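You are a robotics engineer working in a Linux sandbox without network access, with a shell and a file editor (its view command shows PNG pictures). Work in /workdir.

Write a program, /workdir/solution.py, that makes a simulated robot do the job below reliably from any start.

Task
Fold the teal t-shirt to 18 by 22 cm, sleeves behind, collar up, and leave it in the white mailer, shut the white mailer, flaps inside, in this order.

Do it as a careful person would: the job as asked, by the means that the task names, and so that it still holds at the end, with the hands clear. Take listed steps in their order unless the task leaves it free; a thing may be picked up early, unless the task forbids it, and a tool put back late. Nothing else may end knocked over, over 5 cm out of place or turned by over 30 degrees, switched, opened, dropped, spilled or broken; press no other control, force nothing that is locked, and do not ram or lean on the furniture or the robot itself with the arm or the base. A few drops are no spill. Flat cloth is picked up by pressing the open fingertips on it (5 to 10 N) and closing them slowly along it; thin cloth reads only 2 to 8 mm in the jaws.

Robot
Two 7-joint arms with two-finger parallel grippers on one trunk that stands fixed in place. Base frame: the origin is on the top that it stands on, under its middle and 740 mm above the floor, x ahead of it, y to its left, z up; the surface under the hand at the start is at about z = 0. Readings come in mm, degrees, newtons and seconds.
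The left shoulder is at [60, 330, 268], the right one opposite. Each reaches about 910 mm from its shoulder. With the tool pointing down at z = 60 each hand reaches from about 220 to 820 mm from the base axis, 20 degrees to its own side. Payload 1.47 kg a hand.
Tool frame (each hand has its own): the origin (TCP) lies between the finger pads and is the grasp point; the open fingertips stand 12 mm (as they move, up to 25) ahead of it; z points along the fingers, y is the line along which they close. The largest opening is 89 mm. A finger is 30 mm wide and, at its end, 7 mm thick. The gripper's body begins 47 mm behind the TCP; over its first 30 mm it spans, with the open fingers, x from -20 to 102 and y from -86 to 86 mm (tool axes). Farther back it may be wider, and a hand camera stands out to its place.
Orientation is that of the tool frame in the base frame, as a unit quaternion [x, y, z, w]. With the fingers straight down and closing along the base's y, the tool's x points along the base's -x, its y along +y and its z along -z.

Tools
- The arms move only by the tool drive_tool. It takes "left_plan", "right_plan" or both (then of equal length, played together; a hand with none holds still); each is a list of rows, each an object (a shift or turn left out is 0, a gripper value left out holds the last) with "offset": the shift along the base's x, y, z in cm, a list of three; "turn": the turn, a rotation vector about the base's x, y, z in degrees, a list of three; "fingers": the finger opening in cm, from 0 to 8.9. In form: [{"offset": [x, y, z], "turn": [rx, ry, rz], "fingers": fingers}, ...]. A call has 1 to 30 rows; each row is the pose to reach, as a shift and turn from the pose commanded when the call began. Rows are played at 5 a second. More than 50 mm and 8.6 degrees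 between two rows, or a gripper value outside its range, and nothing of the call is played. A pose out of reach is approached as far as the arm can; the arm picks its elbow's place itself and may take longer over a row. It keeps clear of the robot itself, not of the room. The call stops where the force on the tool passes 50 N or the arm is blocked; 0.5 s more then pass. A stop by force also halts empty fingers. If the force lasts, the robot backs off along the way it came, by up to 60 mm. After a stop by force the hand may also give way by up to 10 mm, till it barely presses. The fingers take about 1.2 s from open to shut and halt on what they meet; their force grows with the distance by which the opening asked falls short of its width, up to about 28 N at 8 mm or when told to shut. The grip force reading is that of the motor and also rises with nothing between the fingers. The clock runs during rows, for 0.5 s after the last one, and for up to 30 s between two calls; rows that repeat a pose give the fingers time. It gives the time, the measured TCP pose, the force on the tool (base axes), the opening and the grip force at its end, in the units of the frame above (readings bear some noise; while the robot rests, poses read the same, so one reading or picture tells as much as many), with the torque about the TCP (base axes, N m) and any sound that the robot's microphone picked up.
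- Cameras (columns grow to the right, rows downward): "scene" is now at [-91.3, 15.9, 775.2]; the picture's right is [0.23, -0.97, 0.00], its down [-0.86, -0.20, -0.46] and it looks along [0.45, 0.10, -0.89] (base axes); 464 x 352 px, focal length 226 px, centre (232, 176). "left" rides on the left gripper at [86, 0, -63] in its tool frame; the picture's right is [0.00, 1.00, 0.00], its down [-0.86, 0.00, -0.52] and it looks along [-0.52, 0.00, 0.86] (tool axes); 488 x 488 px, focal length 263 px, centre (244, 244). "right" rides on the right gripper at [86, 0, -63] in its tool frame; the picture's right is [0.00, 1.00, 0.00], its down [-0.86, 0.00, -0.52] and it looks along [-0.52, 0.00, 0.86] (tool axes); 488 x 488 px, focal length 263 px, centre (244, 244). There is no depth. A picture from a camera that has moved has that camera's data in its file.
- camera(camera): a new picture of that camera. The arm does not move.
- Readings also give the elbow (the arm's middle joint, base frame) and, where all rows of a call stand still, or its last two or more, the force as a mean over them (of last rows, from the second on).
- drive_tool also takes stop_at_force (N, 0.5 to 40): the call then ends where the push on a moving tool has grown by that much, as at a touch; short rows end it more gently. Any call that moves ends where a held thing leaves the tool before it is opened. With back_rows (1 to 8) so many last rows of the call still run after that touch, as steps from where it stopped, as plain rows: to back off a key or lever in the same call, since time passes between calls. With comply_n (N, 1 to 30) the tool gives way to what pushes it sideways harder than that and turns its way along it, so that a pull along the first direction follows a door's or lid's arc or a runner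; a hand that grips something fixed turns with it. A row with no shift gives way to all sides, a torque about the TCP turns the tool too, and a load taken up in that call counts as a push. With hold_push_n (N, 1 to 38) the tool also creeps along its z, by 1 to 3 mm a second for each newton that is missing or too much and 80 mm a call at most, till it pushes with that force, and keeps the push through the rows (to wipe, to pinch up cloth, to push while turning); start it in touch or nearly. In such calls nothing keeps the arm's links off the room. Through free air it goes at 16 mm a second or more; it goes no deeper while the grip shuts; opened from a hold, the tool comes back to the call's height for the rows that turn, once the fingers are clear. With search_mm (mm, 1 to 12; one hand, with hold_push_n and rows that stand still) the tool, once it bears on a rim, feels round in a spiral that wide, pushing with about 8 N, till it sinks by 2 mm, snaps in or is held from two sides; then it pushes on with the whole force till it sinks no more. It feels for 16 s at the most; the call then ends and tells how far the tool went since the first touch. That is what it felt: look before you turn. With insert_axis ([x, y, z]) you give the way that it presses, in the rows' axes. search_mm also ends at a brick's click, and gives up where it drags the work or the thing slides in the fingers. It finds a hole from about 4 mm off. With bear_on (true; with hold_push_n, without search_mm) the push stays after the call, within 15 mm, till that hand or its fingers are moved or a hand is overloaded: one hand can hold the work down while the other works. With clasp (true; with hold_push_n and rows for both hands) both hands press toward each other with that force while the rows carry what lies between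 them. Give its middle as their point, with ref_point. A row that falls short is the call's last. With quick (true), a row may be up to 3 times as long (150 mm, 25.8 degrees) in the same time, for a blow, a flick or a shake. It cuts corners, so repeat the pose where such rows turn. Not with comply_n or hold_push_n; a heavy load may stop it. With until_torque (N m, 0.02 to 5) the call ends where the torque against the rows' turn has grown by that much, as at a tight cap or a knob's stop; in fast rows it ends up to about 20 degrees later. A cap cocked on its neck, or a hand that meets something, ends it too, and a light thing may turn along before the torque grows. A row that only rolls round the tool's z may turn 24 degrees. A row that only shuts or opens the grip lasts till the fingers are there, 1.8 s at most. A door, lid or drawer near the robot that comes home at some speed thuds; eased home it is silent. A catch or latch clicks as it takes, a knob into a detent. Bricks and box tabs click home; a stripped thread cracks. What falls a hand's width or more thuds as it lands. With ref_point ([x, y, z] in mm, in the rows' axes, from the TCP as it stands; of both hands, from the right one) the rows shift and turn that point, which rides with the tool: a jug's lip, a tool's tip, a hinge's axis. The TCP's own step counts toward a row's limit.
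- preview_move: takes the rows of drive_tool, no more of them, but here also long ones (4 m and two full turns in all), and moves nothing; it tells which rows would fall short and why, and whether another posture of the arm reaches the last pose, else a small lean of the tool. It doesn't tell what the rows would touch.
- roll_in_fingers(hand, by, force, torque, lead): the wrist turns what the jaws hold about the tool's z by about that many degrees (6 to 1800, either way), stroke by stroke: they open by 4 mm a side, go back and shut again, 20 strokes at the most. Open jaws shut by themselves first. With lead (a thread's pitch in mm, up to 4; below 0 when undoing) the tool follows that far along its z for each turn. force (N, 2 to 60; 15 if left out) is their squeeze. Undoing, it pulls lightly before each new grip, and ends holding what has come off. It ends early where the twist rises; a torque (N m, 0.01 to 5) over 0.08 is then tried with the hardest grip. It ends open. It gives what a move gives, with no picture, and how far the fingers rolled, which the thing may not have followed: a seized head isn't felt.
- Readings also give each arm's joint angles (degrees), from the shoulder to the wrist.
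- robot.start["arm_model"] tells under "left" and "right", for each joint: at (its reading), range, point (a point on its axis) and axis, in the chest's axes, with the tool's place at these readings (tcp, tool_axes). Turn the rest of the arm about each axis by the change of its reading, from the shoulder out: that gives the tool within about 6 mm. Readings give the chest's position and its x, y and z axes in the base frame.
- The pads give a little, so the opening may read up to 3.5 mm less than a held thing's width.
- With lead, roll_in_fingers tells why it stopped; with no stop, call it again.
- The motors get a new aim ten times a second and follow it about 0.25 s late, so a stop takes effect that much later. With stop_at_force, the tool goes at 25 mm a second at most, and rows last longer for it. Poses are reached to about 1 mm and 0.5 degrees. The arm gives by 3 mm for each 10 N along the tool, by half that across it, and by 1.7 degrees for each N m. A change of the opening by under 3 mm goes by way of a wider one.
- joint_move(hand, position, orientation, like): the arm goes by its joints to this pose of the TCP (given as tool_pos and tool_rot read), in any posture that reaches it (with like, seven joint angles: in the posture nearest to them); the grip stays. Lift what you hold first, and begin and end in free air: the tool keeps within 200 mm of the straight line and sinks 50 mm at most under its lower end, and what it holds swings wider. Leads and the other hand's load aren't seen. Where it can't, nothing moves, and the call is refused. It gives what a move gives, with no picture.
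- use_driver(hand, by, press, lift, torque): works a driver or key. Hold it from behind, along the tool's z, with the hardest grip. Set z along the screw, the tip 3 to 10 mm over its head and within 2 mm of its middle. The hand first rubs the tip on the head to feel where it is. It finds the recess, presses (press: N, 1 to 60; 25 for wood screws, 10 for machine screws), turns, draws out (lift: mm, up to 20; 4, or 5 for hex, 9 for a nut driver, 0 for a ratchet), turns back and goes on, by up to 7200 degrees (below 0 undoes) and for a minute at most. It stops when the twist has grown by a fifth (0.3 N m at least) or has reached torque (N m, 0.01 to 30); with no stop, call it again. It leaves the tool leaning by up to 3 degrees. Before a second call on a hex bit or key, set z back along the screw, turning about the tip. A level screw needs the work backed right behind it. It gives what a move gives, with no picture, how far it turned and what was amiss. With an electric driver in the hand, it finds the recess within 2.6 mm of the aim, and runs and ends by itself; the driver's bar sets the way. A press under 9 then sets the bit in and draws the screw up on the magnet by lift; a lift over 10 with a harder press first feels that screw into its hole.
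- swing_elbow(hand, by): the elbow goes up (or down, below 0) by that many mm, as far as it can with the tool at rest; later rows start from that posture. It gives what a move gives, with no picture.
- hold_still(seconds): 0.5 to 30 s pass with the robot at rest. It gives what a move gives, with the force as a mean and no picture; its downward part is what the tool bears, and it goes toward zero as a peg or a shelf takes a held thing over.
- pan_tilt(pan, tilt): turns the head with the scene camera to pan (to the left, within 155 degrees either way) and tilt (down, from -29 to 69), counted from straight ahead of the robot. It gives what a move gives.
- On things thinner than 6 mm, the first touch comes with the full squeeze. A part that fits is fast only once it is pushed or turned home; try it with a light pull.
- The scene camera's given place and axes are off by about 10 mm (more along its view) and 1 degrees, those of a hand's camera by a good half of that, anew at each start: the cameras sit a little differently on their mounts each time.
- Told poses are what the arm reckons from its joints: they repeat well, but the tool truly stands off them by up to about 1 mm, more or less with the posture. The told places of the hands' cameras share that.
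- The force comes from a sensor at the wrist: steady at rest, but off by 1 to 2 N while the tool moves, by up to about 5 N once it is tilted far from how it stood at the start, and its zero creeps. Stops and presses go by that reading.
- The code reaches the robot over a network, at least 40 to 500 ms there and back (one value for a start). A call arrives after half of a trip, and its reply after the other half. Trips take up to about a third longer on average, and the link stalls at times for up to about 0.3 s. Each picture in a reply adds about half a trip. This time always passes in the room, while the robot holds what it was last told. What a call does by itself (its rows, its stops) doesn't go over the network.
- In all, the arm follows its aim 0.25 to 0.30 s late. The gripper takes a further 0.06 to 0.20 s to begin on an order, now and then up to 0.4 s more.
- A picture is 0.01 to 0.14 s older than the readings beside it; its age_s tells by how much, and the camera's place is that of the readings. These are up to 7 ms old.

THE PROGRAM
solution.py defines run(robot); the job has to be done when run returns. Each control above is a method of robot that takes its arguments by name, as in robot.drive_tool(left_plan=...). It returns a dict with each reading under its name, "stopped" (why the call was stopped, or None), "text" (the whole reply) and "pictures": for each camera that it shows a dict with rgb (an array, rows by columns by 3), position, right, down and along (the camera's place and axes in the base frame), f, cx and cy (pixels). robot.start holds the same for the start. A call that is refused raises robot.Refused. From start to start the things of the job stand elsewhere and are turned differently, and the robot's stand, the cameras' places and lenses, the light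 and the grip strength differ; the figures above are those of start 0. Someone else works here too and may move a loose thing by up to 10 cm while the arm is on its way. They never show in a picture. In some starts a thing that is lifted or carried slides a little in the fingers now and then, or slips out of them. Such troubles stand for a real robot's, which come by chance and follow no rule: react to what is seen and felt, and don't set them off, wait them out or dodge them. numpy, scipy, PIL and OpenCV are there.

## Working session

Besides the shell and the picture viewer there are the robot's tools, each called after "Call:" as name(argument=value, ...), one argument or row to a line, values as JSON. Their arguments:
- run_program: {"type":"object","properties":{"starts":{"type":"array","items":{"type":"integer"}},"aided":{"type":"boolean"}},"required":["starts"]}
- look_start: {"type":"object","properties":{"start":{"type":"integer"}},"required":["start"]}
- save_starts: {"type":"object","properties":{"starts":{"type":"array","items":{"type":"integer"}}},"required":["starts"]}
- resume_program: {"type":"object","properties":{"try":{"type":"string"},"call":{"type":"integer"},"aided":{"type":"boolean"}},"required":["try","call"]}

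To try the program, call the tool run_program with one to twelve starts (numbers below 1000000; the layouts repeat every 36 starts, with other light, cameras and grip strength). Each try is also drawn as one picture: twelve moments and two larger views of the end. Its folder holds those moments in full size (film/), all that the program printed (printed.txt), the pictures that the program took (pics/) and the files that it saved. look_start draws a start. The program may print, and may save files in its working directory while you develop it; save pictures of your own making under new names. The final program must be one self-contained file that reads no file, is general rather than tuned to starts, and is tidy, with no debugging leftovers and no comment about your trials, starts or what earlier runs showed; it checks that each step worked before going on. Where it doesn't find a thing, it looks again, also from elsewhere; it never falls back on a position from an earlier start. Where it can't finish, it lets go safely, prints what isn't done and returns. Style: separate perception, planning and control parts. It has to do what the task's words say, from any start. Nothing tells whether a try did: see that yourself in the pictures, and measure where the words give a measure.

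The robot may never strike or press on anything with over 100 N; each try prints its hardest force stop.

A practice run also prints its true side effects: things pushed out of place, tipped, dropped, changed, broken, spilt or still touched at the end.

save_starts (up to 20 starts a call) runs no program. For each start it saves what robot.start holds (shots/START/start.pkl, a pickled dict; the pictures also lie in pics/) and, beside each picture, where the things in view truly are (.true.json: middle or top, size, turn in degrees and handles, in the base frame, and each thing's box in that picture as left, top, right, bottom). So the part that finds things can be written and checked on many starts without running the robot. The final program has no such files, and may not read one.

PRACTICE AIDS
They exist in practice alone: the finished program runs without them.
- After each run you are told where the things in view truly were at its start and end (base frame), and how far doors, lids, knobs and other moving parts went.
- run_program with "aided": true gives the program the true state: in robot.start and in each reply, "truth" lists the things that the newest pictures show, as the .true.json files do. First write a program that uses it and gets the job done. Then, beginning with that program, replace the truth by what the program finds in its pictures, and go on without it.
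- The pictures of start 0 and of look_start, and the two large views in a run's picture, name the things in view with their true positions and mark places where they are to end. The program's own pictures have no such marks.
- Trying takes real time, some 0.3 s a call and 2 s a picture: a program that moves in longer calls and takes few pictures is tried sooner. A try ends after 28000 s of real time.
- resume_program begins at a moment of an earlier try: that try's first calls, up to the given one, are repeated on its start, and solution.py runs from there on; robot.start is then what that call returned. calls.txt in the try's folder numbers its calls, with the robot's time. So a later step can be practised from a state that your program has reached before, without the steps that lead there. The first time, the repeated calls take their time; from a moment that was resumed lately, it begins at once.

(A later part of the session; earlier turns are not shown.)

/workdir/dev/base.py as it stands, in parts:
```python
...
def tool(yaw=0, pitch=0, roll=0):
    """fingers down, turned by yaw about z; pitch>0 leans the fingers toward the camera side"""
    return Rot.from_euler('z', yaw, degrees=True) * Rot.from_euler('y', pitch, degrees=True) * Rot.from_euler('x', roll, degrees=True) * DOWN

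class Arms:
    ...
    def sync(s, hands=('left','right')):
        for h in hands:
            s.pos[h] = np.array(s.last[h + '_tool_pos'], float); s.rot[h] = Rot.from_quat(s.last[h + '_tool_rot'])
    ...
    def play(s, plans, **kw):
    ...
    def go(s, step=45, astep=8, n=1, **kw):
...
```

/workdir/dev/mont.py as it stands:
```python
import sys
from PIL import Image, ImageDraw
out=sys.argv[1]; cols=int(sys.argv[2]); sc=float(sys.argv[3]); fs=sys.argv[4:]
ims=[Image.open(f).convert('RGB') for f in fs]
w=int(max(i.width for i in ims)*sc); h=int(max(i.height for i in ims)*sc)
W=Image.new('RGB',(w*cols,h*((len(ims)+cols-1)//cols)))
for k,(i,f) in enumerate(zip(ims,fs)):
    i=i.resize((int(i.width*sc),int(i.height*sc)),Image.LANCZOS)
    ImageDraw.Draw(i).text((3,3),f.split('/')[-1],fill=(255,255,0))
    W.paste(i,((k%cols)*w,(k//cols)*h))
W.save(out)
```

View /workdir/pics/m.png

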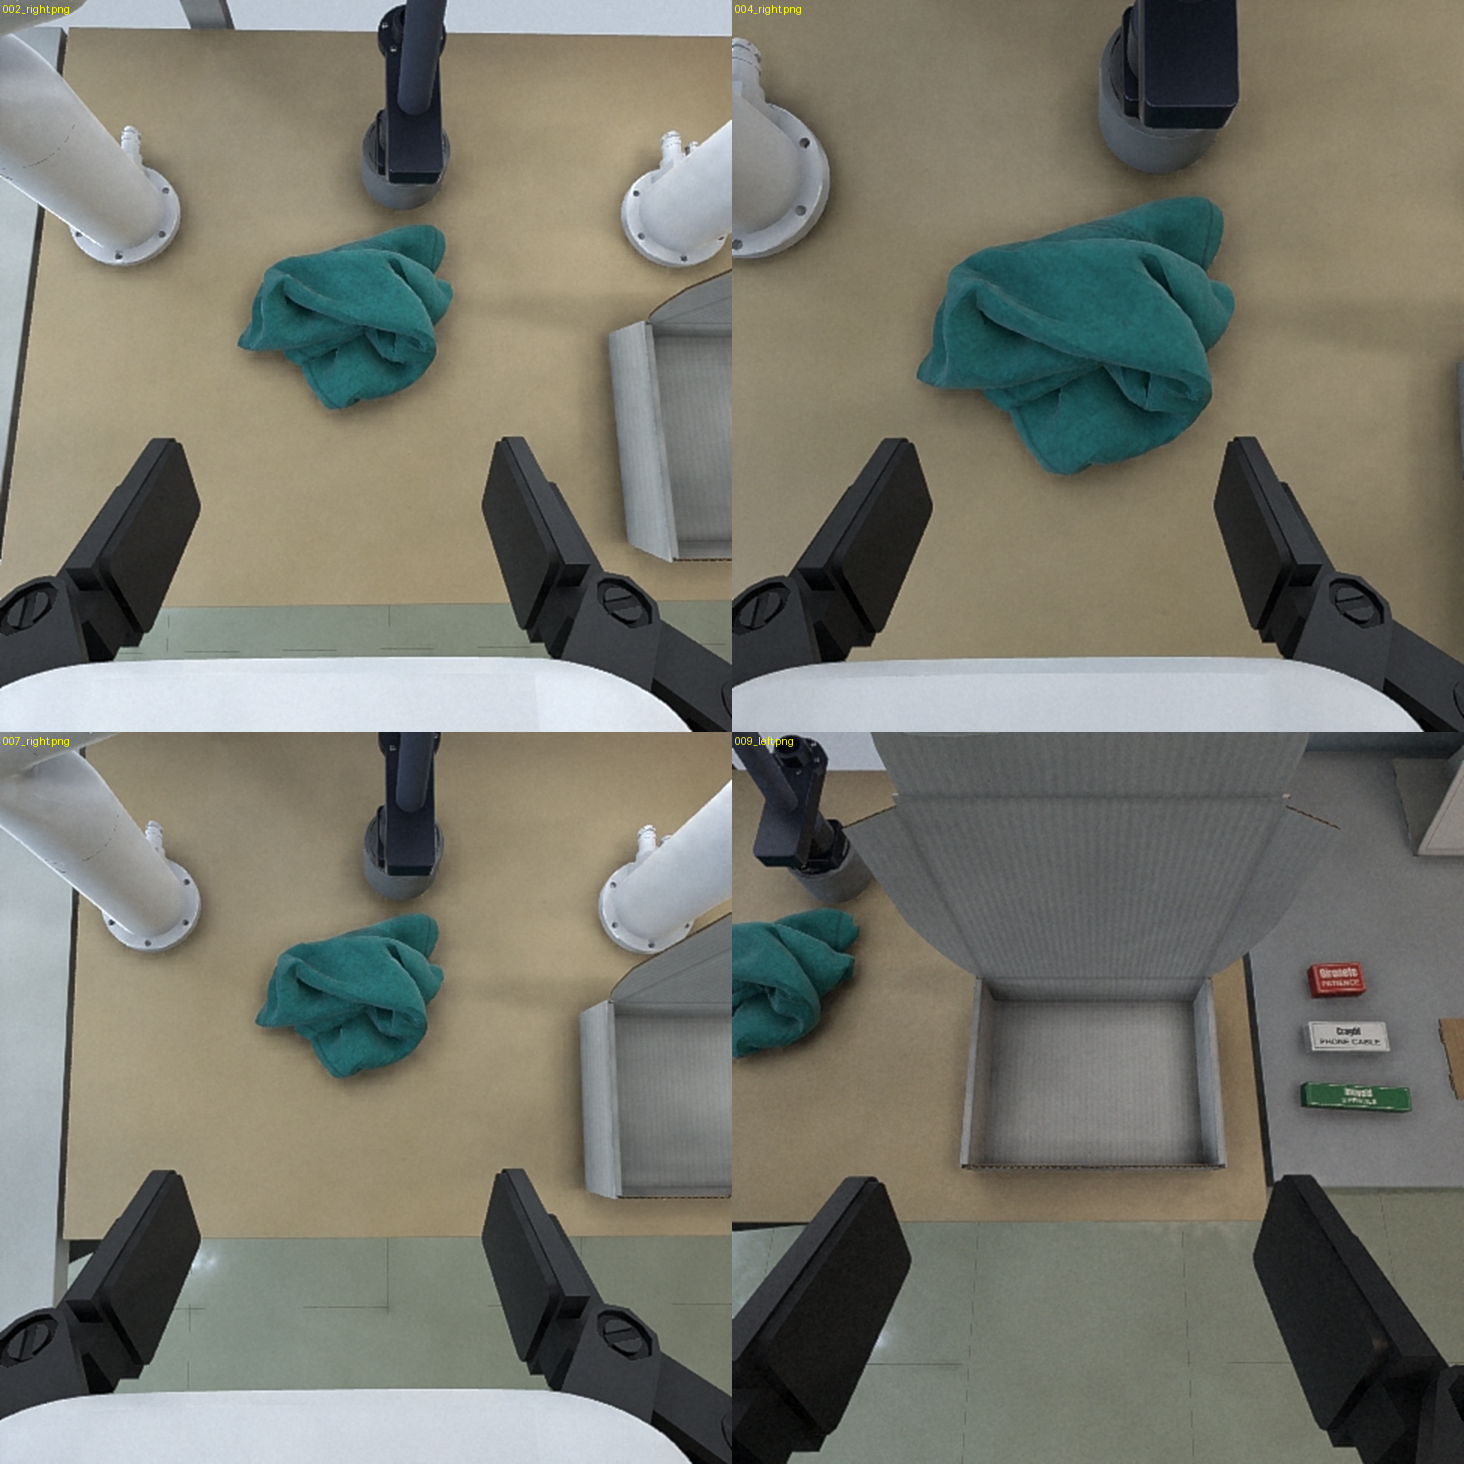

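```bash
cd /workdir; cat >> dev/base.py <<'EOF'

def shirt(r):
    for t in r.get('truth', []):
        if 'shirt' in t['name']: return {k: v for k, v in t.items() if k not in ('name', 'box', 'corners')}
def brief(r, tag=''):
    print(tag, 't=%.1f' % r['time_s'], 'stop', r['stopped'], *['| %s %s F%s o%.1f g%.1f' % (h[0], r[h + '_tool_pos'], r[h + '_force'], r[h + '_opening'], r[h + '_finger_force']) for h in ('left', 'right')], 'real %.0f' % (time.time() - T0), flush=True)
T0 = time.time()
EOF
cat > dev/e2.py <<'EOF'
def run(robot):
    A = Arms(robot)
    robot.pan_tilt(pan=0, tilt=60)
    brief(A.go(left=([420, 400, 450], tool(0)), right=([130, 10, 120], tool(0), 60)))
    brief(A.go(right=([125, 12, 45], tool(0), 50)))
    r = A.go(right=([125, 12, 0], tool(0), 50), stop_at_force=5); brief(r); print(r['text'])
    p = A.pos['right'].copy()
    r = A.play({'right': [(p, A.rot['right'], f) for f in (50, 45, 40, 35, 30, 25, 20, 15, 10, 5, 0, 0, 0)]}, hold_push_n=7); brief(r); print(r['text'])
    brief(A.go(right=([180, 0, 200], tool(0)), step=25))
    r = robot.camera(camera='scene'); print(shirt(r))
    brief(A.go(right=([330, -80, 560], tool(0)), step=30))
    r = robot.camera(camera='scene'); print(shirt(r))
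    brief(robot.hold_still(seconds=2))
    r = robot.camera(camera='scene'); print(shirt(r))
    r = robot.pan_tilt(pan=0, tilt=45)
    r = robot.camera(camera='scene'); print(shirt(r))
    for k in range(4):
        brief(A.go(right=(None, tool(-70*(k+1)))))
        r = robot.camera(camera='scene'); print(shirt(r))
EOF
cat dev/base.py dev/e2.py > solution.py
```

```text
(no output)
```

Call:
run_program(
  starts=[2],
  aided=true,
)

```text
start 2: the program ran to its end; ended at 39 s after 21 calls; force stops 0; side effects: return tee is still touched; picture: runs/005_start2/film.png
truly, at the start (base frame, mm): white mailer inside top [352.0, 318.0, 3.0], turned 85.0 degrees; teal t-shirt middle [178.0, -54.0, 26.0], its own corners (two of the hem, then the upper outer ends) [[160.0, -46.0, 1.0], [194.0, -105.0, 1.0], [216.0, -141.0, 5.0], [112.0, 19.0, 1.0]], the middle of its top edge [178.0, -169.0, 1.0], 24% lying open; white mailer middle [356.0, 318.0, 2.0], turned 85.0 degrees; white mailer right lid wing middle [257.0, 482.0, 180.0], turned to -0.0 degrees (shut 90.0, open 0.0); white mailer tuck flap middle [242.0, 329.0, 310.0], turned to 0.0 degrees (shut 90.0, open 0.0); white mailer lid middle [242.0, 329.0, 172.0], turned to -0.0 degrees (shut 90.0, open 0.0); white mailer right wall top middle [369.0, 458.0, 60.0], turned to 89.6 degrees (shut 90.0, open 0.0); white mailer right outer wall middle [369.0, 461.0, 31.0], turned to 89.5 degrees (shut 90.0, open 0.0); pencil tin middle [345.0, 710.0, 8.0], turned 86.0 degrees; white mailer back wall middle [242.0, 329.0, 31.0], turned to 90.0 degrees (shut 90.0, open 0.0); cable box middle [265.0, 710.0, 9.0], turned 90.0 degrees; white mailer front wall middle [470.0, 307.0, 30.0],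 turned to 90.0 degrees (shut 90.0, open 0.0); white mailer left lid wing middle [228.0, 175.0, 180.0], turned to -0.0 degrees (shut 90.0, open 0.0); card pack middle [180.0, 710.0, 9.0], turned 93.0 degrees
truly, at the end (base frame, mm): white mailer inside top [352.0, 318.0, 3.0], turned 85.0 degrees; teal t-shirt middle [334.0, -83.0, 331.0], its own corners (two of the hem, then the upper outer ends) [[270.0, -39.0, 286.0], [371.0, -66.0, 127.0], [350.0, -105.0, 116.0], [325.0, -101.0, 526.0]], the middle of its top edge [330.0, -147.0, 327.0], 12% lying open; white mailer middle [356.0, 318.0, 2.0], turned 85.0 degrees; white mailer tuck flap middle [242.0, 329.0, 310.0], turned to 0.0 degrees (shut 90.0, open 0.0); white mailer right lid wing middle [257.0, 482.0, 180.0], turned to -0.0 degrees (shut 90.0, open 0.0); white mailer lid middle [242.0, 329.0, 172.0], turned to -0.0 degrees (shut 90.0, open 0.0); white mailer right wall top middle [369.0, 458.0, 60.0], turned to 89.6 degrees (shut 90.0, open 0.0); white mailer left lid wing middle [228.0, 175.0, 180.0], turned to -0.0 degrees (shut 90.0, open 0.0); white mailer right inner wall middle [369.0, 454.0, 31.0], turned to 89.7 degrees (shut 90.0, open 0.0); white mailer right outer wall middle [369.0, 461.0, 31.0], turned to 89.5 degrees (shut 90.0, open 0.0); white mailer front wall middle [470.0, 307.0, 30.0], turned to 90.0 degrees (shut 90.0, open 0.0)
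truly, parts that move: white mailer right lid wing turns from 90 (shut) to 0 (open) degrees: -0 at the start, -0 to -0 on the way, -0 at the end; white mailer tuck flap turns from 90 (shut) to 0 (open) degrees: 0 at the start, 0 to 0 on the way, 0 at the end; white mailer lid turns from 90 (shut) to 0 (open) degrees: -0 at the start, -0 to -0 on the way, -0 at the end; white mailer right wall top turns from 90 (shut) to 0 (open) degrees: 89.6 at the start, 89.6 to 89.6 on the way, 89.6 at the end; white mailer right outer wall turns from 90 (shut) to 0 (open) degrees: 89.5 at the start, 89.5 to 89.5 on the way, 89.5 at the end; white mailer back wall turns from 90 (shut) to 0 (open) degrees: 90 at the start, 90 to 90 on the way, 90 at the end; white mailer front wall turns from 90 (shut) to 0 (open) degrees: 90 at the start, 90 to 90 on the way, 90 at the end; white mailer left lid wing turns from 90 (shut) to 0 (open) degrees: -0 at the start, -0 to -0 on the way, -0 at the end
5
{'centre': [188.0, -50.0, 56.0], 'top_z': 199.0, 'own_corners': [[161.0, -47.0, 1.0], [194.0, -104.0, 1.0], [214.0, -141.0, 6.0], [163.0, 1.0, 169.0]], 'lies_open': 0.18, 'neck': [146.0, -119.0, 9.0]}
 t=22.0 stop None | l [420.3, 399.5, 449.8] F[0.0, 0.4, -0.1] o88.7 g0.1 | r [328.7, -79.4, 560.3] F[0.3, -0.3, -0.8] o6.8 g7.5 real 293
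{'centre': [327.0, -82.0, 333.0], 'top_z': 559.0, 'own_corners': [[366.0, -15.0, 287.0], [344.0, -112.0, 128.0], [305.0, -95.0, 117.0], [312.0, -79.0, 529.0]], 'lies_open': 0.12, 'neck': [261.0, -83.0, 329.0]}
 t=25.1 stop None | l [420.2, 399.6, 449.8] F[-0.1, 0.3, -0.4] o88.7 g0.0 | r [328.7, -79.4, 560.1] F[0.3, -0.3, -0.6] o6.8 g7.6 real 320
{'centre': [327.0, -86.0, 333.0], 'top_z': 559.0, 'own_corners': [[361.0, -19.0, 285.0], [351.0, -124.0, 129.0], [305.0, -103.0, 117.0], [312.0, -79.0, 529.0]], 'lies_open': 0.12, 'neck': [261.0, -84.0, 330.0]}
{'centre': [328.0, -84.0, 333.0], 'top_z': 559.0, 'own_corners': [[363.0, -16.0, 286.0], [349.0, -118.0, 128.0], [308.0, -100.0, 117.0], [312.0, -79.0, 529.0]], 'lies_open': 0.12, 'neck': [263.0, -87.0, 329.0]}
 t=29.8 stop None | l [420.2, 399.6, 449.8] F[-0.2, 0.2, -0.3] o88.7 g0.0 | r [328.6, -79.4, 560.1] F[0.1, 0.1, -0.4] o6.8 g7.4 real 361
{'centre': [323.0, -80.0, 332.0], 'top_z': 558.0, 'own_corners': [[398.0, -90.0, 286.0], [298.0, -116.0, 128.0], [302.0, -66.0, 116.0], [323.0, -63.0, 528.0]], 'lies_open': 0.12, 'neck': [301.0, -18.0, 328.0]}
 t=32.7 stop None | l [420.3, 399.6, 449.8] F[0.1, 0.5, -0.2] o88.7 g0.0 | r [328.4, -79.1, 560.1] F[0.3, 0.0, -0.6] o6.5 g6.5 real 386
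{'centre': [326.0, -74.0, 332.0], 'top_z': 558.0, 'own_corners': [[344.0, -148.0, 286.0], [284.0, -62.0, 128.0], [334.0, -48.0, 116.0], [343.0, -67.0, 528.0]], 'lies_open': 0.12, 'neck': [376.0, -31.0, 328.0]}
 t=35.6 stop None | l [420.3, 399.6, 449.8] F[0.1, 0.4, -0.3] o88.7 g0.1 | r [328.8, -79.4, 559.8] F[0.2, -0.1, -0.5] o6.5 g5.8 real 408
{'centre': [333.0, -75.0, 332.0], 'top_z': 557.0, 'own_corners': [[269.0, -118.0, 286.0], [330.0, -33.0, 128.0], [360.0, -72.0, 116.0], [347.0, -90.0, 527.0]], 'lies_open': 0.12, 'neck': [391.0, -105.0, 327.0]}
 t=38.5 stop None | l [420.3, 399.6, 449.8] F[0.4, 0.3, -0.4] o88.7 g0.0 | r [329.3, -79.4, 559.7] F[0.0, -0.1, -0.7] o5.9 g5.2 real 435
{'centre': [334.0, -83.0, 331.0], 'top_z': 556.0, 'own_corners': [[270.0, -39.0, 286.0], [372.0, -64.0, 127.0], [346.0, -107.0, 116.0], [325.0, -101.0, 526.0]], 'lies_open': 0.12, 'neck': [327.0, -148.0, 327.0]}
```

```bash
cd /workdir; grep -v "^left_\|^right_\|^chest" runs/005_start2/printed.txt | cut -c1-300 | head -24; python3 dev/mont.py pics/m.png 3 1.4 $(ls runs/005_start2/pics/*scene.png | tail -n +2)
```

```text
 t=5.8 stop None | l [420.3, 399.6, 449.8] F[0.1, 0.1, -0.1] o88.7 g0.0 | r [131.0, 9.5, 119.5] F[0.2, -0.2, 0.1] o59.9 g0.0 real 6
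 t=7.1 stop None | l [420.2, 399.6, 449.8] F[-0.1, 0.0, -0.3] o88.7 g0.2 | r [125.7, 11.5, 45.0] F[0.1, -0.3, 0.9] o50.0 g0.0 real 15
 t=8.4 stop stopped in row 1 (right hand): the force on the tool changed by as much as was asked; the commanded pose now lies on the row's line, as far along as the tool got | l [420.2, 399.6, 449.8] F[0.1, 0.1, -0.3] o88.7 g0.1 | r [126.4, 12.4, 35.2] F[-0.4, 0.2, 3.4] o50.0 g0.0 real 37
time_s: 8.4
right hand out of reach, approached as far as the arm can: row 1 (row 1: the arm would meet the robot's body; short by 30.0 mm and 0.0 degrees)
right joints allow a turn about the tool's z of: [330.0, -70.0]
head pan, tilt: [0.1, 60.1]
stopped in row 1 (right hand): the force on the tool changed by as much as was asked; the commanded pose now lies on the row's line, as far along as the tool got
 t=14.8 stop stopped in row 11 (right hand): the arm was blocked (upper arm on something outside); the commanded pose is now the measured one | l [420.3, 399.6, 449.8] F[-0.1, 0.0, -0.3] o88.7 g0.1 | r [127.2, 13.0, 33.3] F[0.0, -0.1, 1.3] o7.2 g7.9 real 179
time_s: 14.8
right joints allow a turn about the tool's z of: [330.0, -70.0]
the right upper arm leant on something, up to 76 N
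head pan, tilt: [0.1, 60.1]
hardest press of base, trunk or arm so far: 75 N
stops so far: 1
stopped in row 11 (right hand): the arm was blocked (upper arm on something outside); the commanded pose is now the measured one
 t=17.9 stop None | l [420.3, 399.6, 449.8] F[0.0, -0.1, -0.3] o88.7 g0.0 | r [178.8, 0.8, 199.9] F[0.0, -0.1, 0.0] o6.8 g8.2 real 235
{'centre': [188.0, -50.0, 56.0], 'top_z': 199.0, 'own_corners': [[161.0, -47.0, 1.0], [194.0, -104.0, 1.0], [214.0, -141.0, 6.0], [163.0, 1.0, 169.0]], 'lies_open': 0.18, 'neck': [146.0, -119.0, 9.0]}
 t=22.0 stop None | l [420.3, 399.5, 449.8] F[0.0, 0.4, -0.1] o88.7 g0.1 | r [328.7, -79.4, 560.3] F[0.3, -0.3, -0.8] o6.8 g7.5 real 293
{'centre': [327.0, -82.0, 333.0], 'top_z': 559.0, 'own_corners': [[366.0, -15.0, 287.0], [344.0, -112.0, 128.0], [305.0, -95.0, 117.0], [312.0, -79.0, 529.0]], 'lies_open': 0.12, 'neck': [261.0, -83.0, 329.0]}
 t=25.1 stop None | l [420.2, 399.6, 449.8] F[-0.1, 0.3, -0.4] o88.7 g0.0 | r [328.7, -79.4, 560.1] F[0.3, -0.3, -0.6] o6.8 g7.6 real 320
{'centre': [327.0, -86.0, 333.0], 'top_z': 559.0, 'own_corners': [[361.0, -19.0, 285.0], [351.0, -124.0, 129.0], [305.0, -103.0, 117.0], [312.0, -79.0, 529.0]], 'lies_open': 0.12, 'neck': [261.0, -84.0, 330.0]}
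{'centre': [328.0, -84.0, 333.0], 'top_z': 559.0, 'own_corners': [[363.0, -16.0, 286.0], [349.0, -118.0, 128.0], [308.0, -100.0, 117.0], [312.0, -79.0, 529.0]], 'lies_open': 0.12, 'neck': [263.0, -87.0, 329.0]}
 t=29.8 stop None | l [420.2, 399.6, 449.8] F[-0.2, 0.2, -0.3] o88.7 g0.0 | r [328.6, -79.4, 560.1] F[0.1, 0.1, -0.4] o6.8 g7.4 real 361
```

View /workdir/pics/m.png

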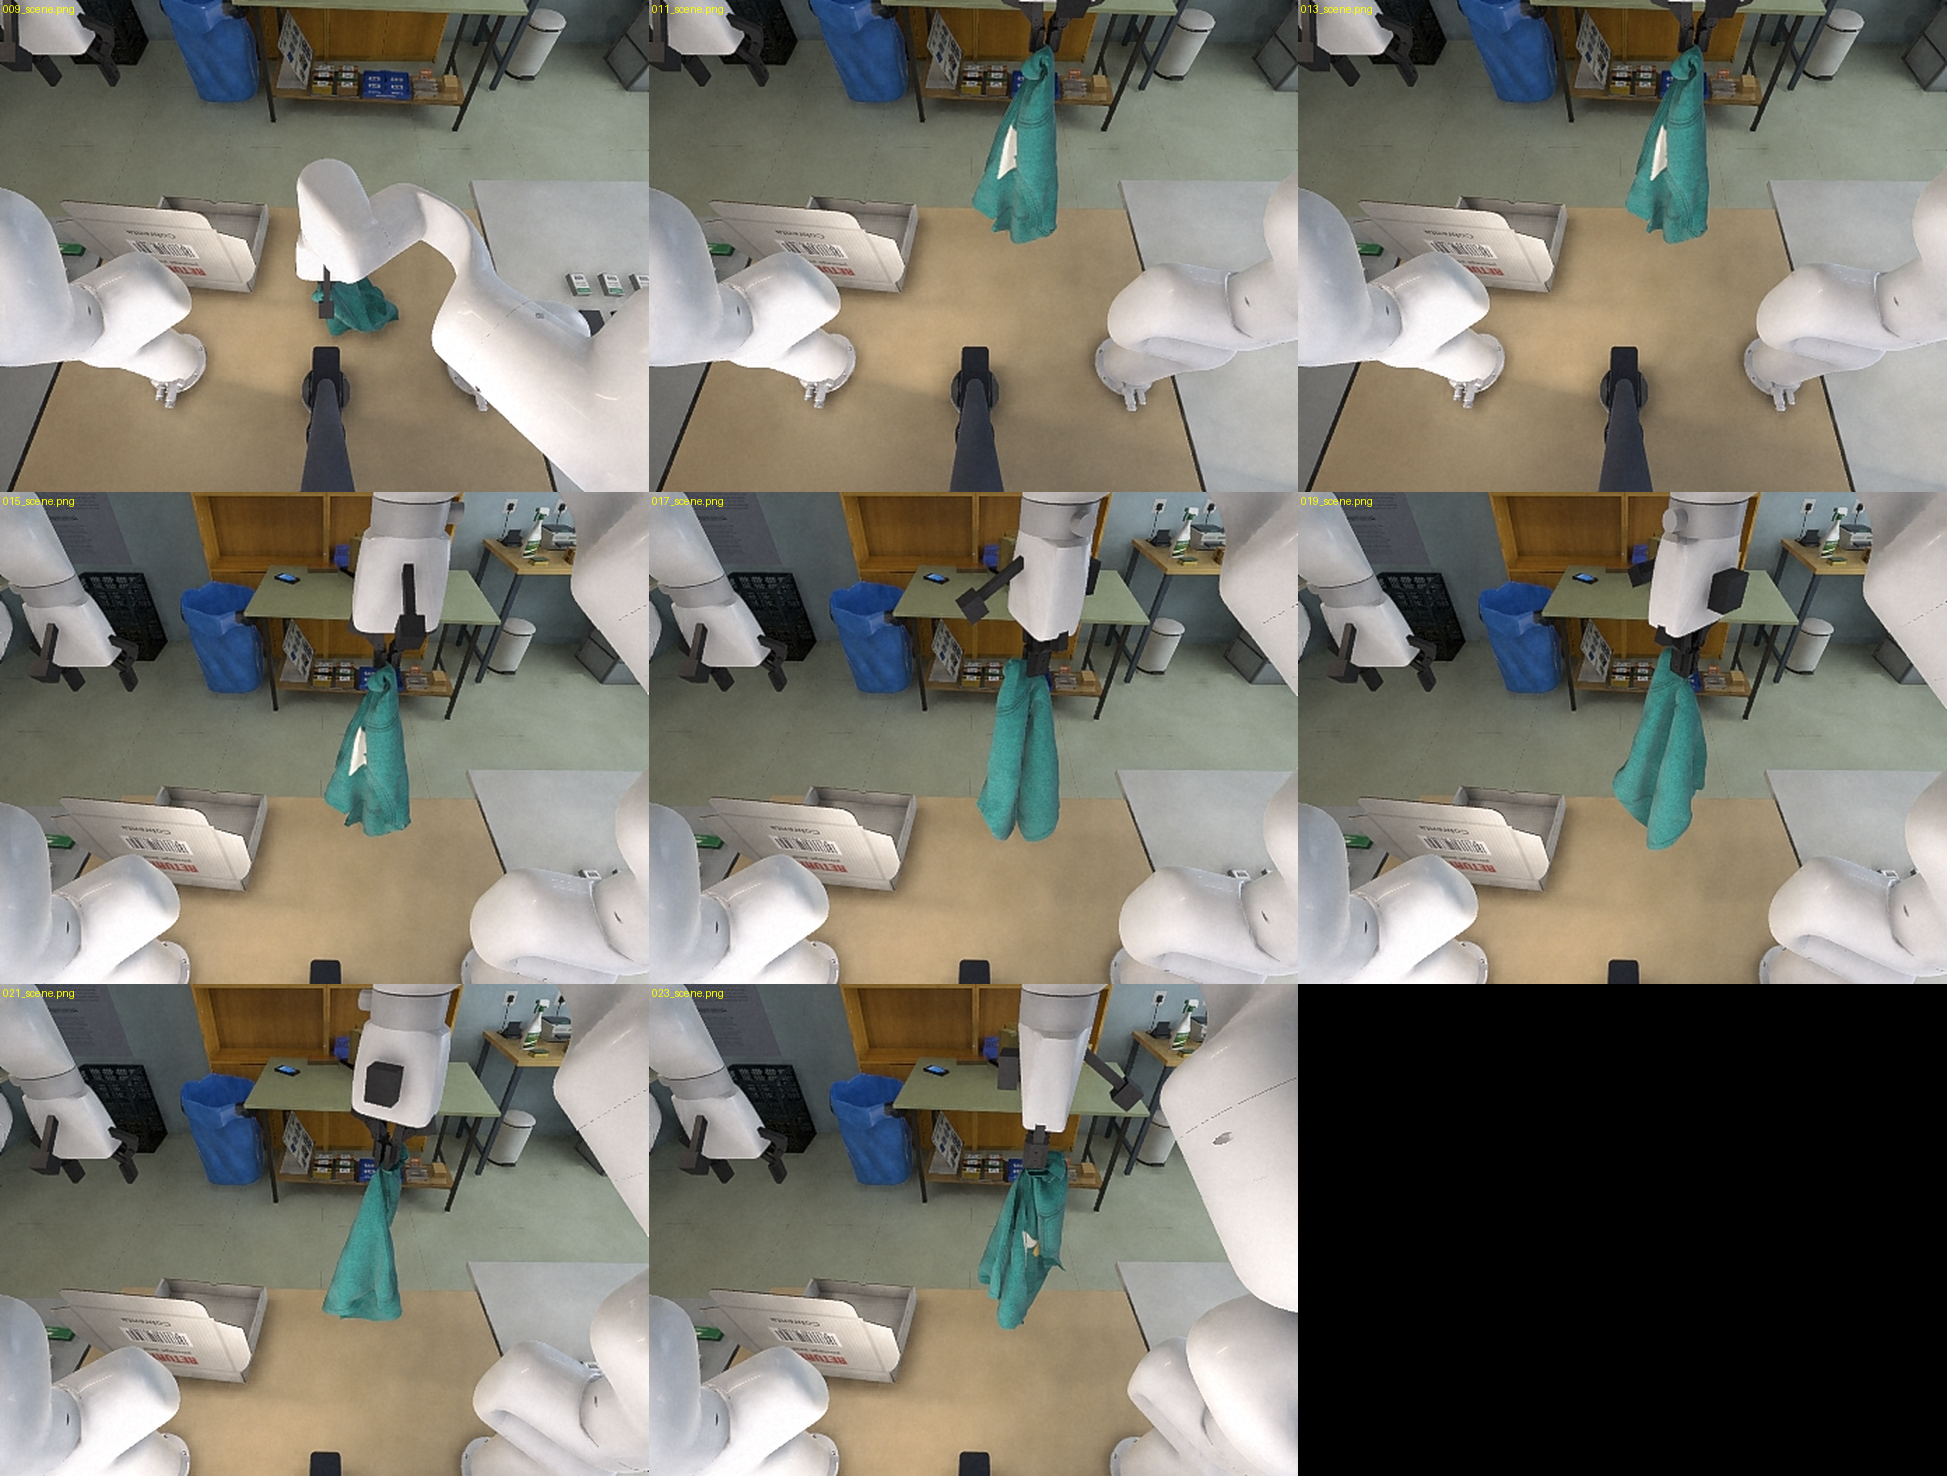

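```bash
cd /workdir; grep "right_\|time_s" runs/005_start2/printed.txt | cut -c1-300 | head -24; grep "time_s\|_elbow\|joint angles\|tool_pos" runs/004_start6/printed.txt | cut -c1-120; python3 dev/mont.py pics/m.png 3 1.3 $(ls runs/005_start2/film/*.png | head -6)
```

```text
time_s: 8.4
right_tool_pos: [126.4, 12.4, 35.2]
right_tool_rot: [0.0, 1.0, -0.001, 0.001]
right_force: [-0.4, 0.2, 3.4]
right_ft_torque: [-0.08, -0.04, -0.02]
right_opening: 50.0
right_finger_force: 0.0
right_joint angles: [-10.3, -34.0, 96.0, 149.5, 56.0, 41.9, -141.1]
right_elbow: [-96.0, -249.1, 508.0]
time_s: 14.8
right_tool_pos: [127.2, 13.0, 33.3]
right_tool_rot: [0.004, 1.0, 0.002, -0.002]
right_force: [0.0, -0.1, 1.3]
right_mean force: [-0.66, -0.82, 6.03]
right_ft_torque: [0.01, -0.01, 0.0]
right_opening: 7.2
right_finger_force: 7.9
right_joint angles: [-10.3, -39.6, 95.7, 148.9, 62.0, 46.1, -144.6]
right_elbow: [-118.0, -243.9, 491.1]
time_s: 1.9
left_tool_pos: [399.7, 560.8, 419.8]
left_joint angles: [-49.7, -10.8, 13.3, 96.5, 2.5, 94.1, 143.5]
left_elbow: [66.0, 319.0, 565.1]
right_tool_pos: [330.0, -59.5, 330.2]
right_joint angles: [21.6, 7.9, 10.3, 93.6, 20.4, 112.4, -145.9]
right_elbow: [141.9, -288.0, 551.1]
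dict_keys(['stopped', 'text', 'time_s', 'left_tool_pos', 'left_tool_rot', 'left_force', 'left_ft_torque', 'left_opening'
time_s: 3.8
left_tool_pos: [399.8, 560.3, 419.9]
left_joint angles: [-49.7, -10.8, 13.3, 96.5, 2.5, 94.0, 143.5]
left_elbow: [66.0, 317.8, 565.0]
right_tool_pos: [259.9, -59.8, 199.7]
right_joint angles: [24.7, -2.0, 13.8, 125.3, 21.3, 86.2, -148.9]
right_elbow: [92.0, -302.0, 563.0]
time_s: 6.0
left_tool_pos: [399.8, 560.3, 419.8]
left_joint angles: [-49.7, -10.9, 13.3, 96.5, 2.5, 94.0, 143.6]
left_elbow: [66.0, 317.8, 565.0]
right_tool_pos: [379.6, -60.4, 400.0]
right_joint angles: [20.5, 16.5, 10.8, 69.6, 17.4, 123.5, -142.5]
right_elbow: [180.9, -273.9, 533.9]
time_s: 8.7
left_tool_pos: [478.8, 379.4, 398.2]
left_joint angles: [-3.3, 45.5, -3.1, 24.4, -4.8, 154.6, 170.3]
left_elbow: [304.8, 346.9, 436.2]
right_tool_pos: [379.4, -60.4, 399.7]
right_joint angles: [20.5, 16.6, 10.9, 69.5, 17.5, 123.6, -142.5]
right_elbow: [180.9, -273.9, 533.9]
time_s: 11.6
left_tool_pos: [399.7, 700.5, 419.2]
left_joint angles: [-26.0, 9.5, -25.1, 74.6, 4.0, 96.9, 129.6]
left_elbow: [136.1, 392.1, 548.9]
right_tool_pos: [300.5, -449.7, 348.7]
right_joint angles: [28.2, -52.4, -31.4, 130.0, -24.3, 97.3, -175.5]
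right_elbow: [-107.0, -450.9, 482.0]
time_s: 12.9
left_tool_pos: [399.7, 700.6, 419.7]
left_joint angles: [-25.9, 9.3, -25.1, 74.7, 3.9, 96.7, 129.8]
left_elbow: [134.8, 391.0, 548.8]
right_tool_pos: [300.5, -449.7, 349.7]
right_joint angles: [28.1, -52.4, -31.1, 130.0, -24.4, 97.3, -175.4]
right_elbow: [-108.1, -450.1, 482.9]
```

View /workdir/pics/m.png

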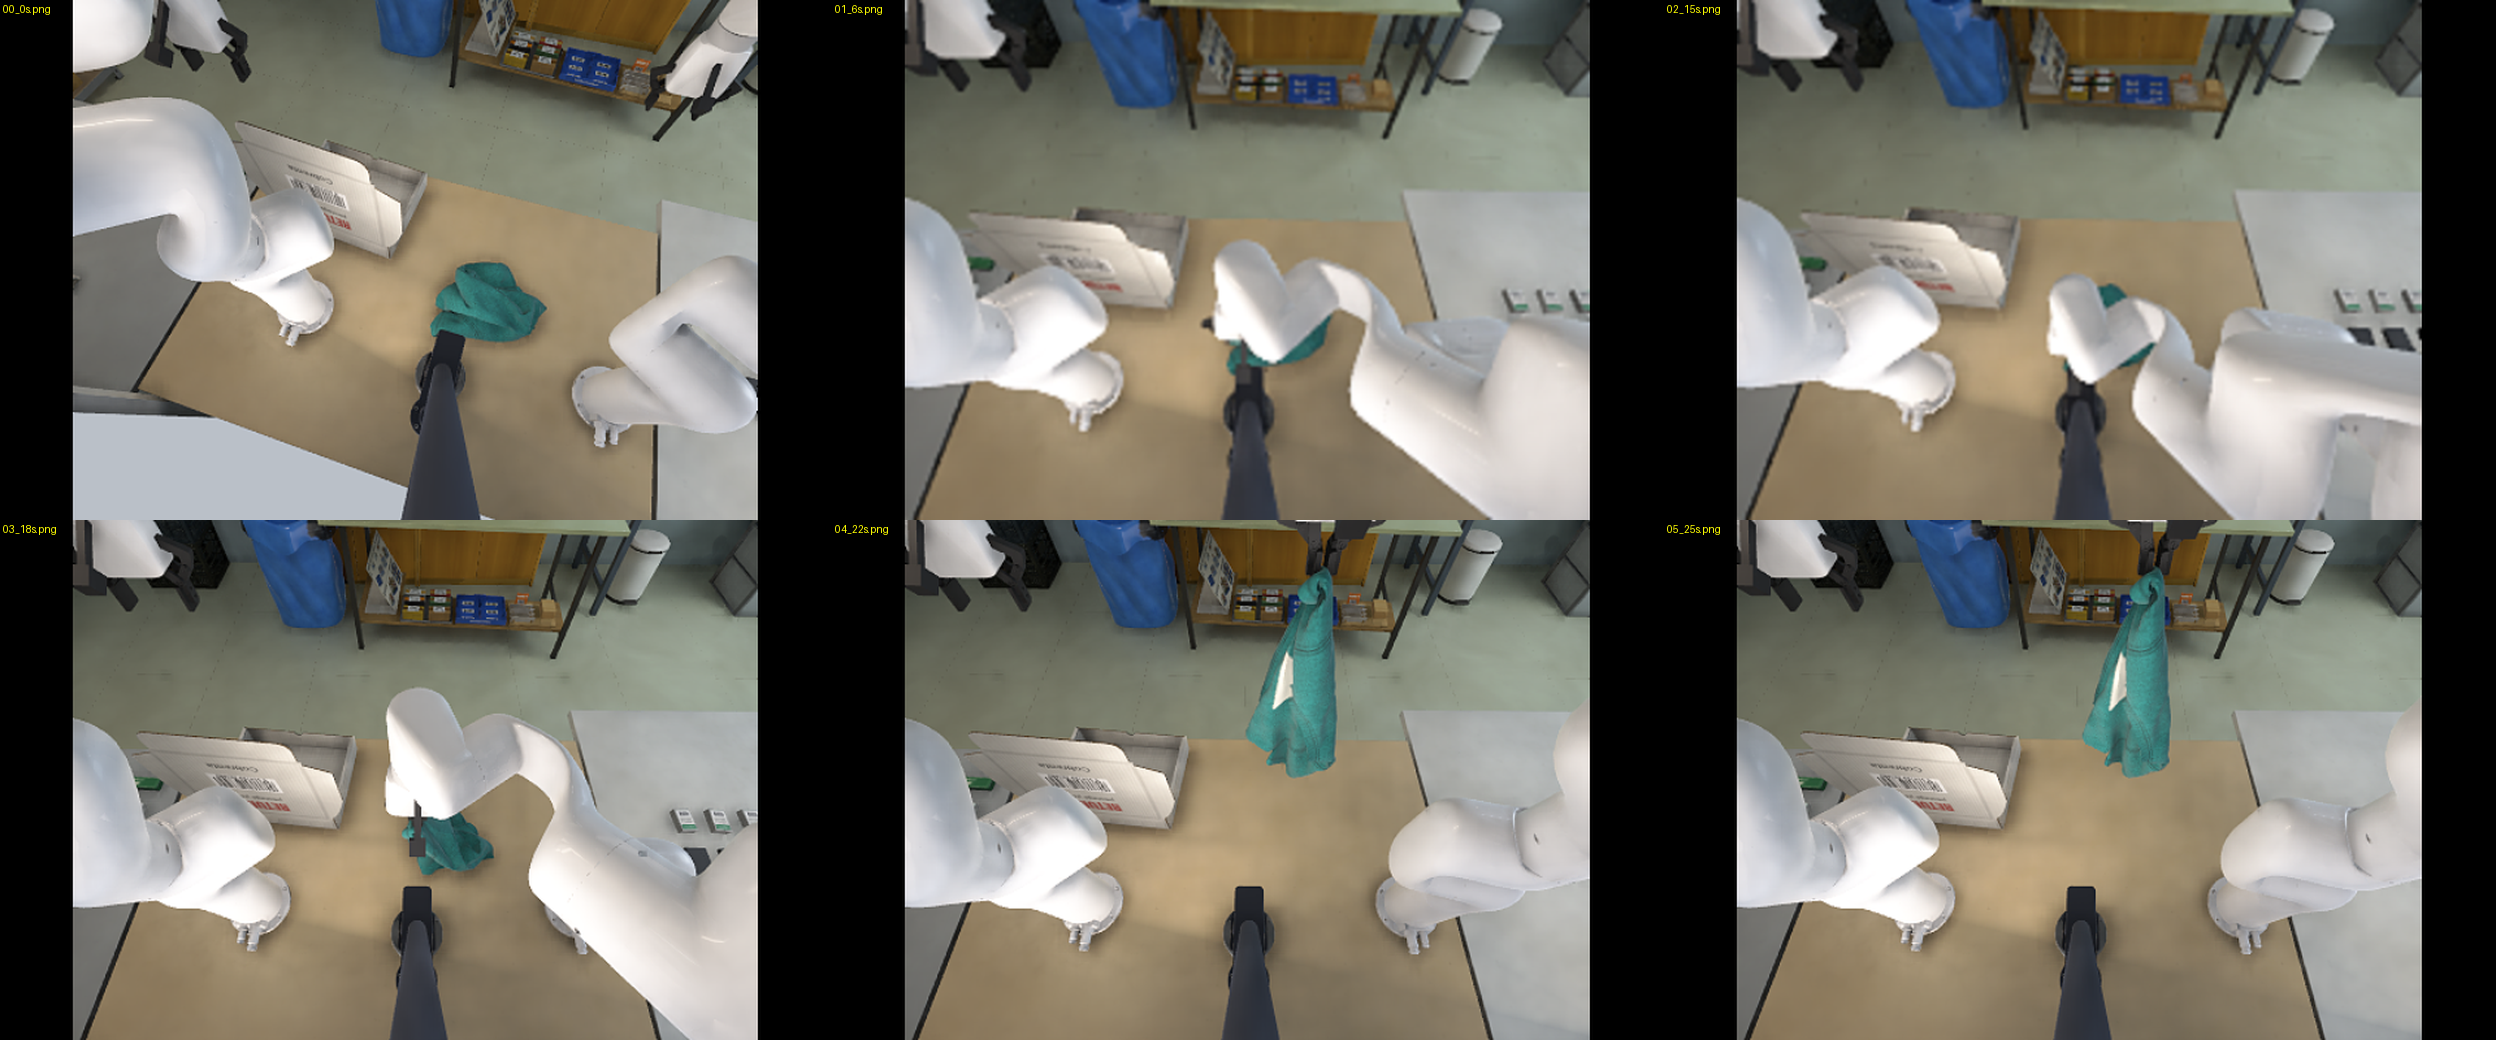

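```bash
cd /workdir; cat > dev/kin.py <<'EOF'
import numpy as np
from scipy.spatial.transform import Rotation as Rot
from scipy.optimize import least_squares
class Kin:
    def __init__(s, start, hand):
        m = start['arm_model'][hand]
        s.q0 = np.array(m['at']); s.rng = np.array(m['range']); s.pt = np.array(m['point']); s.ax = np.array(m['axis'])
        s.ax /= np.linalg.norm(s.ax, axis=1)[:, None]
        s.tcp = np.array(m['tcp']); s.R = np.array(m['tool_axes']).T
        s.o = np.array(start['chest position'])
    def fk(s, q):
        R = np.eye(3); t = np.zeros(3); pts = []
        for i in range(7):
            pts.append(R @ s.pt[i] + t + s.o)
            Ri = Rot.from_rotvec(s.ax[i] * np.radians(q[i] - s.q0[i])).as_matrix()
            t = R @ (s.pt[i] - Ri @ s.pt[i]) + t; R = R @ Ri
        return R @ s.tcp + t + s.o, R @ s.R, np.array(pts)
    def ik(s, p, rot, like, w=(1,0.1,1,0.1,0.1,0.1,0.1)):
        like = np.array(like, float)
        def res(q):
            P, R, _ = s.fk(q)
            return np.r_[P - p, 200 * Rot.from_matrix(R @ rot.as_matrix().T).as_rotvec(), 0.02 * np.array(w) * (q - like)]
        r = least_squares(res, np.clip(like, s.rng[:, 0] + 1, s.rng[:, 1] - 1), bounds=(s.rng[:, 0], s.rng[:, 1]))
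        return r.x, np.linalg.norm(r.fun[:6])
EOF
python3 - <<'EOF'
import sys; sys.path.insert(0,'dev')
import pickle, numpy as np
from kin import *
from base import tool
np.set_printoptions(precision=0,suppress=True,linewidth=150)
for i in range(12):
    d=pickle.load(open(f'shots/{i}/start.pkl','rb'))
    print(i,d['left_tool_pos'],d['left_joint angles'],d['left_elbow'],'|',d['right_tool_pos'],d['right_joint angles'],d['right_elbow'])
d=pickle.load(open('shots/0/start.pkl','rb'))
K={h:Kin(d,h) for h in ('left','right')}
print(K['right'].fk([-10.3, -39.6, 95.7, 148.9, 62.0, 46.1, -144.6]))
print(K['right'].fk([0]*7))
for h,p,like in [('right',[330,-250,400],[15,0,0,90,0,90,0]),('left',[330,150,450],[30,0,0,90,0,90,0]),('left',[300,-100,15],[60,0,0,90,0,90,0]),('left',[450,-250,15],[60,0,0,90,0,90,0]),('left',[150,100,15],[60,0,0,90,0,90,0]),('left',[420,130,15],[30,0,0,90,0,90,0])]:
    q,e=K[h].ik(np.array(p),tool(180),like); print(h,p,q,e); print(K[h].fk(q)[2][2:].tolist().__repr__()[:0], K[h].fk(q)[2][[2,3,4,6]].round().tolist())
EOF
cat > dev/e3.py <<'EOF'
def run(robot):
    A = Arms(robot)
    print('wall', time.time())
    def show(r):
        brief(r); print('    ', r['left_joint angles'], r['left_elbow'], r['right_joint angles'], r['right_elbow'])
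        for l in r['text'].split('\n'):
            if 'reach' in l or 'leant' in l: print(l)
    show(robot.start)
    A.last = robot.joint_move(hand='right', position=[330, -250, 400], orientation=list(tool(180).as_quat()), like=[16, 0, 0, 90, 0, 90, 16]); show(A.last)
    A.last = robot.joint_move(hand='left', position=[400, 300, 450], orientation=list(tool(180).as_quat()), like=[5, 0, 0, 90, 0, 90, 5]); show(A.last)
    A.sync()
    show(A.go(left=([380, 100, 450], tool(180))))
    show(A.go(left=([380, 50, 130], tool(180)), right=([380, -250, 130], tool(180))))
    show(A.go(left=([150, 60, 130], tool(180)), right=([200, -200, 130], tool(180))))
    show(A.go(left=([380, 100, 450], tool(180)), right=([200, -50, 450], tool(180, -25))))
    robot.camera(camera='right')
    print('wall', time.time())
EOF
cat dev/base.py dev/e3.py > solution.py
```

```text
0 [369.6, 546.7, 344.4] [-30.5, -19.5, -3.7, 117.4, -1.2, 82.0, 146.1] [15.8, 308.0, 562.0] | [385.0, 72.1, 320.2] [46.5, 7.5, 5.0, 92.7, -0.6, 79.8, -128.5] [118.8, -260.9, 552.0]
1 [388.0, 510.0, 311.8] [-43.0, -20.9, 11.9, 123.5, 4.3, 77.0, 147.2] [26.1, 283.0, 560.0] | [388.6, 45.3, 307.2] [44.9, 3.8, 4.1, 99.4, -0.3, 76.8, -131.0] [107.9, -276.9, 557.0]
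2 [355.9, 531.3, 343.9] [-43.5, -23.5, 7.4, 120.7, 2.9, 82.7, 142.7] [14.9, 278.0, 557.0] | [665.3, -330.1, 216.3] [-34.3, 35.6, 48.1, 81.3, -26.7, 74.8, -164.5] [247.1, -410.1, 486.0]
3 [401.9, 499.3, 312.5] [-44.7, -19.9, 15.5, 122.2, 5.4, 77.1, 148.7] [33.1, 282.8, 561.1] | [665.2, -330.2, 215.5] [-39.0, 39.6, 56.8, 80.9, -33.2, 77.2, -161.0] [250.0, -426.9, 474.8]
4 [385.5, 458.0, 344.1] [-48.2, -27.0, 20.5, 121.8, 9.2, 83.9, 149.2] [14.0, 251.0, 550.9] | [390.6, 28.5, 298.7] [35.4, 1.7, 12.1, 103.4, -0.5, 75.0, -132.3] [102.2, -286.1, 559.1]
5 [371.8, 400.3, 333.8] [-38.8, -33.3, 19.0, 127.9, 10.4, 84.0, 156.2] [-21.9, 242.0, 540.0] | [389.4, 32.8, 335.4] [43.6, 2.3, 4.2, 96.7, -0.2, 81.1, -132.2] [104.1, -283.0, 558.9]
6 [391.6, 456.7, 313.6] [-45.2, -25.9, 19.5, 126.2, 8.6, 78.5, 150.7] [13.9, 258.0, 552.9] | [462.0, 7.8, 278.6] [29.5, 9.5, 11.6, 97.2, -2.0, 73.6, -138.6] [141.1, -272.1, 548.8]
7 [371.6, 396.0, 300.8] [-43.4, -35.3, 23.9, 133.5, 13.8, 79.7, 153.9] [-20.0, 225.0, 535.0] | [460.2, 48.3, 246.0] [37.8, 15.1, 6.5, 95.0, -1.8, 70.0, -135.4] [155.9, -248.0, 537.0]
8 [424.7, 480.2, 302.7] [-68.8, -22.3, 39.1, 121.2, 14.3, 76.7, 144.8] [63.9, 250.1, 555.0] | [457.3, 72.2, 278.4] [42.1, 17.5, 3.9, 86.3, -1.2, 76.2, -133.9] [159.9, -235.1, 532.0]
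9 [312.0, 446.4, 272.7] [-57.2, -44.9, 24.1, 143.3, 17.1, 79.5, 137.1] [-16.0, 173.2, 509.0] | [462.9, 10.2, 316.4] [30.2, 9.8, 11.2, 90.7, -2.0, 79.7, -138.4] [142.0, -271.1, 548.0]
10 [377.9, 517.0, 316.1] [-58.4, -23.6, 22.8, 123.5, 9.1, 78.5, 140.8] [39.0, 256.7, 556.0] | [384.1, 76.5, 304.8] [46.9, 8.0, 5.0, 94.7, -0.7, 77.3, -128.1] [120.1, -258.8, 551.1]
11 [356.5, 437.3, 339.3] [-48.3, -34.6, 20.3, 127.5, 11.4, 85.5, 147.7] [-9.9, 224.2, 536.9] | [463.1, 7.2, 270.3] [29.5, 9.7, 11.4, 98.3, -2.1, 72.3, -138.6] [142.0, -272.0, 548.0]
(array([127.,  13.,  33.]), array([[-1.,  0., -0.],
       [ 0.,  1.,  0.],
       [ 0.,  0., -1.]]), array([[  60., -330.,  268.],
       [  60., -330.,  268.],
       [-124., -297.,  494.],
       [-119., -244.,  490.],
       [  65.,  -32.,  280.],
       [  65.,  -32.,  280.],
       [ 128.,   12.,  183.]]))
(array([ -41., -330., 1150.]), array([[-1.,  0.,  0.],
       [-0., -1., -0.],
       [ 0., -0.,  1.]]), array([[  60., -330.,  268.],
       [  60., -330.,  268.],
       [  60., -330.,  561.],
       [ 112., -330.,  561.],
       [  35., -330.,  904.],
       [  35., -330.,  904.],
       [ -41., -330., 1001.]]))
right [330, -250, 400] [ 15. -36.   1. 120.   0.  96.  16.] 0.00010308191766597489
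 [[-104.0, -375.0, 506.0], [-63.0, -363.0, 537.0], [257.0, -271.0, 647.0], [330.0, -250.0, 550.0]]
left [330, 150, 450] [ 31. -24.   2. 104.   1. 101.  33.] 0.0001661526481625322
 [[-44.0, 393.0, 535.0], [-4.0, 367.0, 556.0], [266.0, 191.0, 697.0], [330.0, 150.0, 600.0]]
left [300, -100, 15] [ 61.  25.   0. 124.  -0.  32.  61.] 0.00022574466566226055
 [[120.0, 223.0, 534.0], [143.0, 182.0, 512.0], [263.0, -33.0, 262.0], [300.0, -100.0, 165.0]]
left [450, -250, 15] [57. 63. -2. 56.  2. 62. 55.] 0.0002443684174259997
 [[202.0, 112.0, 402.0], [216.0, 92.0, 356.0], [407.0, -187.0, 262.0], [450.0, -250.0, 165.0]]
left [150, 100, 15] [ 65. -11.   4. 174.   3.  17.  67.] 0.0006688085241231146
 [[36.0, 382.0, 555.0], [54.0, 333.0, 566.0], [120.0, 170.0, 262.0], [150.0, 100.0, 165.0]]
left [420, 130, 15] [ 30.  14.  -1. 141.   0.  25.  29.] 0.00019486633849317232
 [[121.0, 295.0, 552.0], [166.0, 271.0, 540.0], [353.0, 167.0, 262.0], [420.0, 130.0, 165.0]]
```

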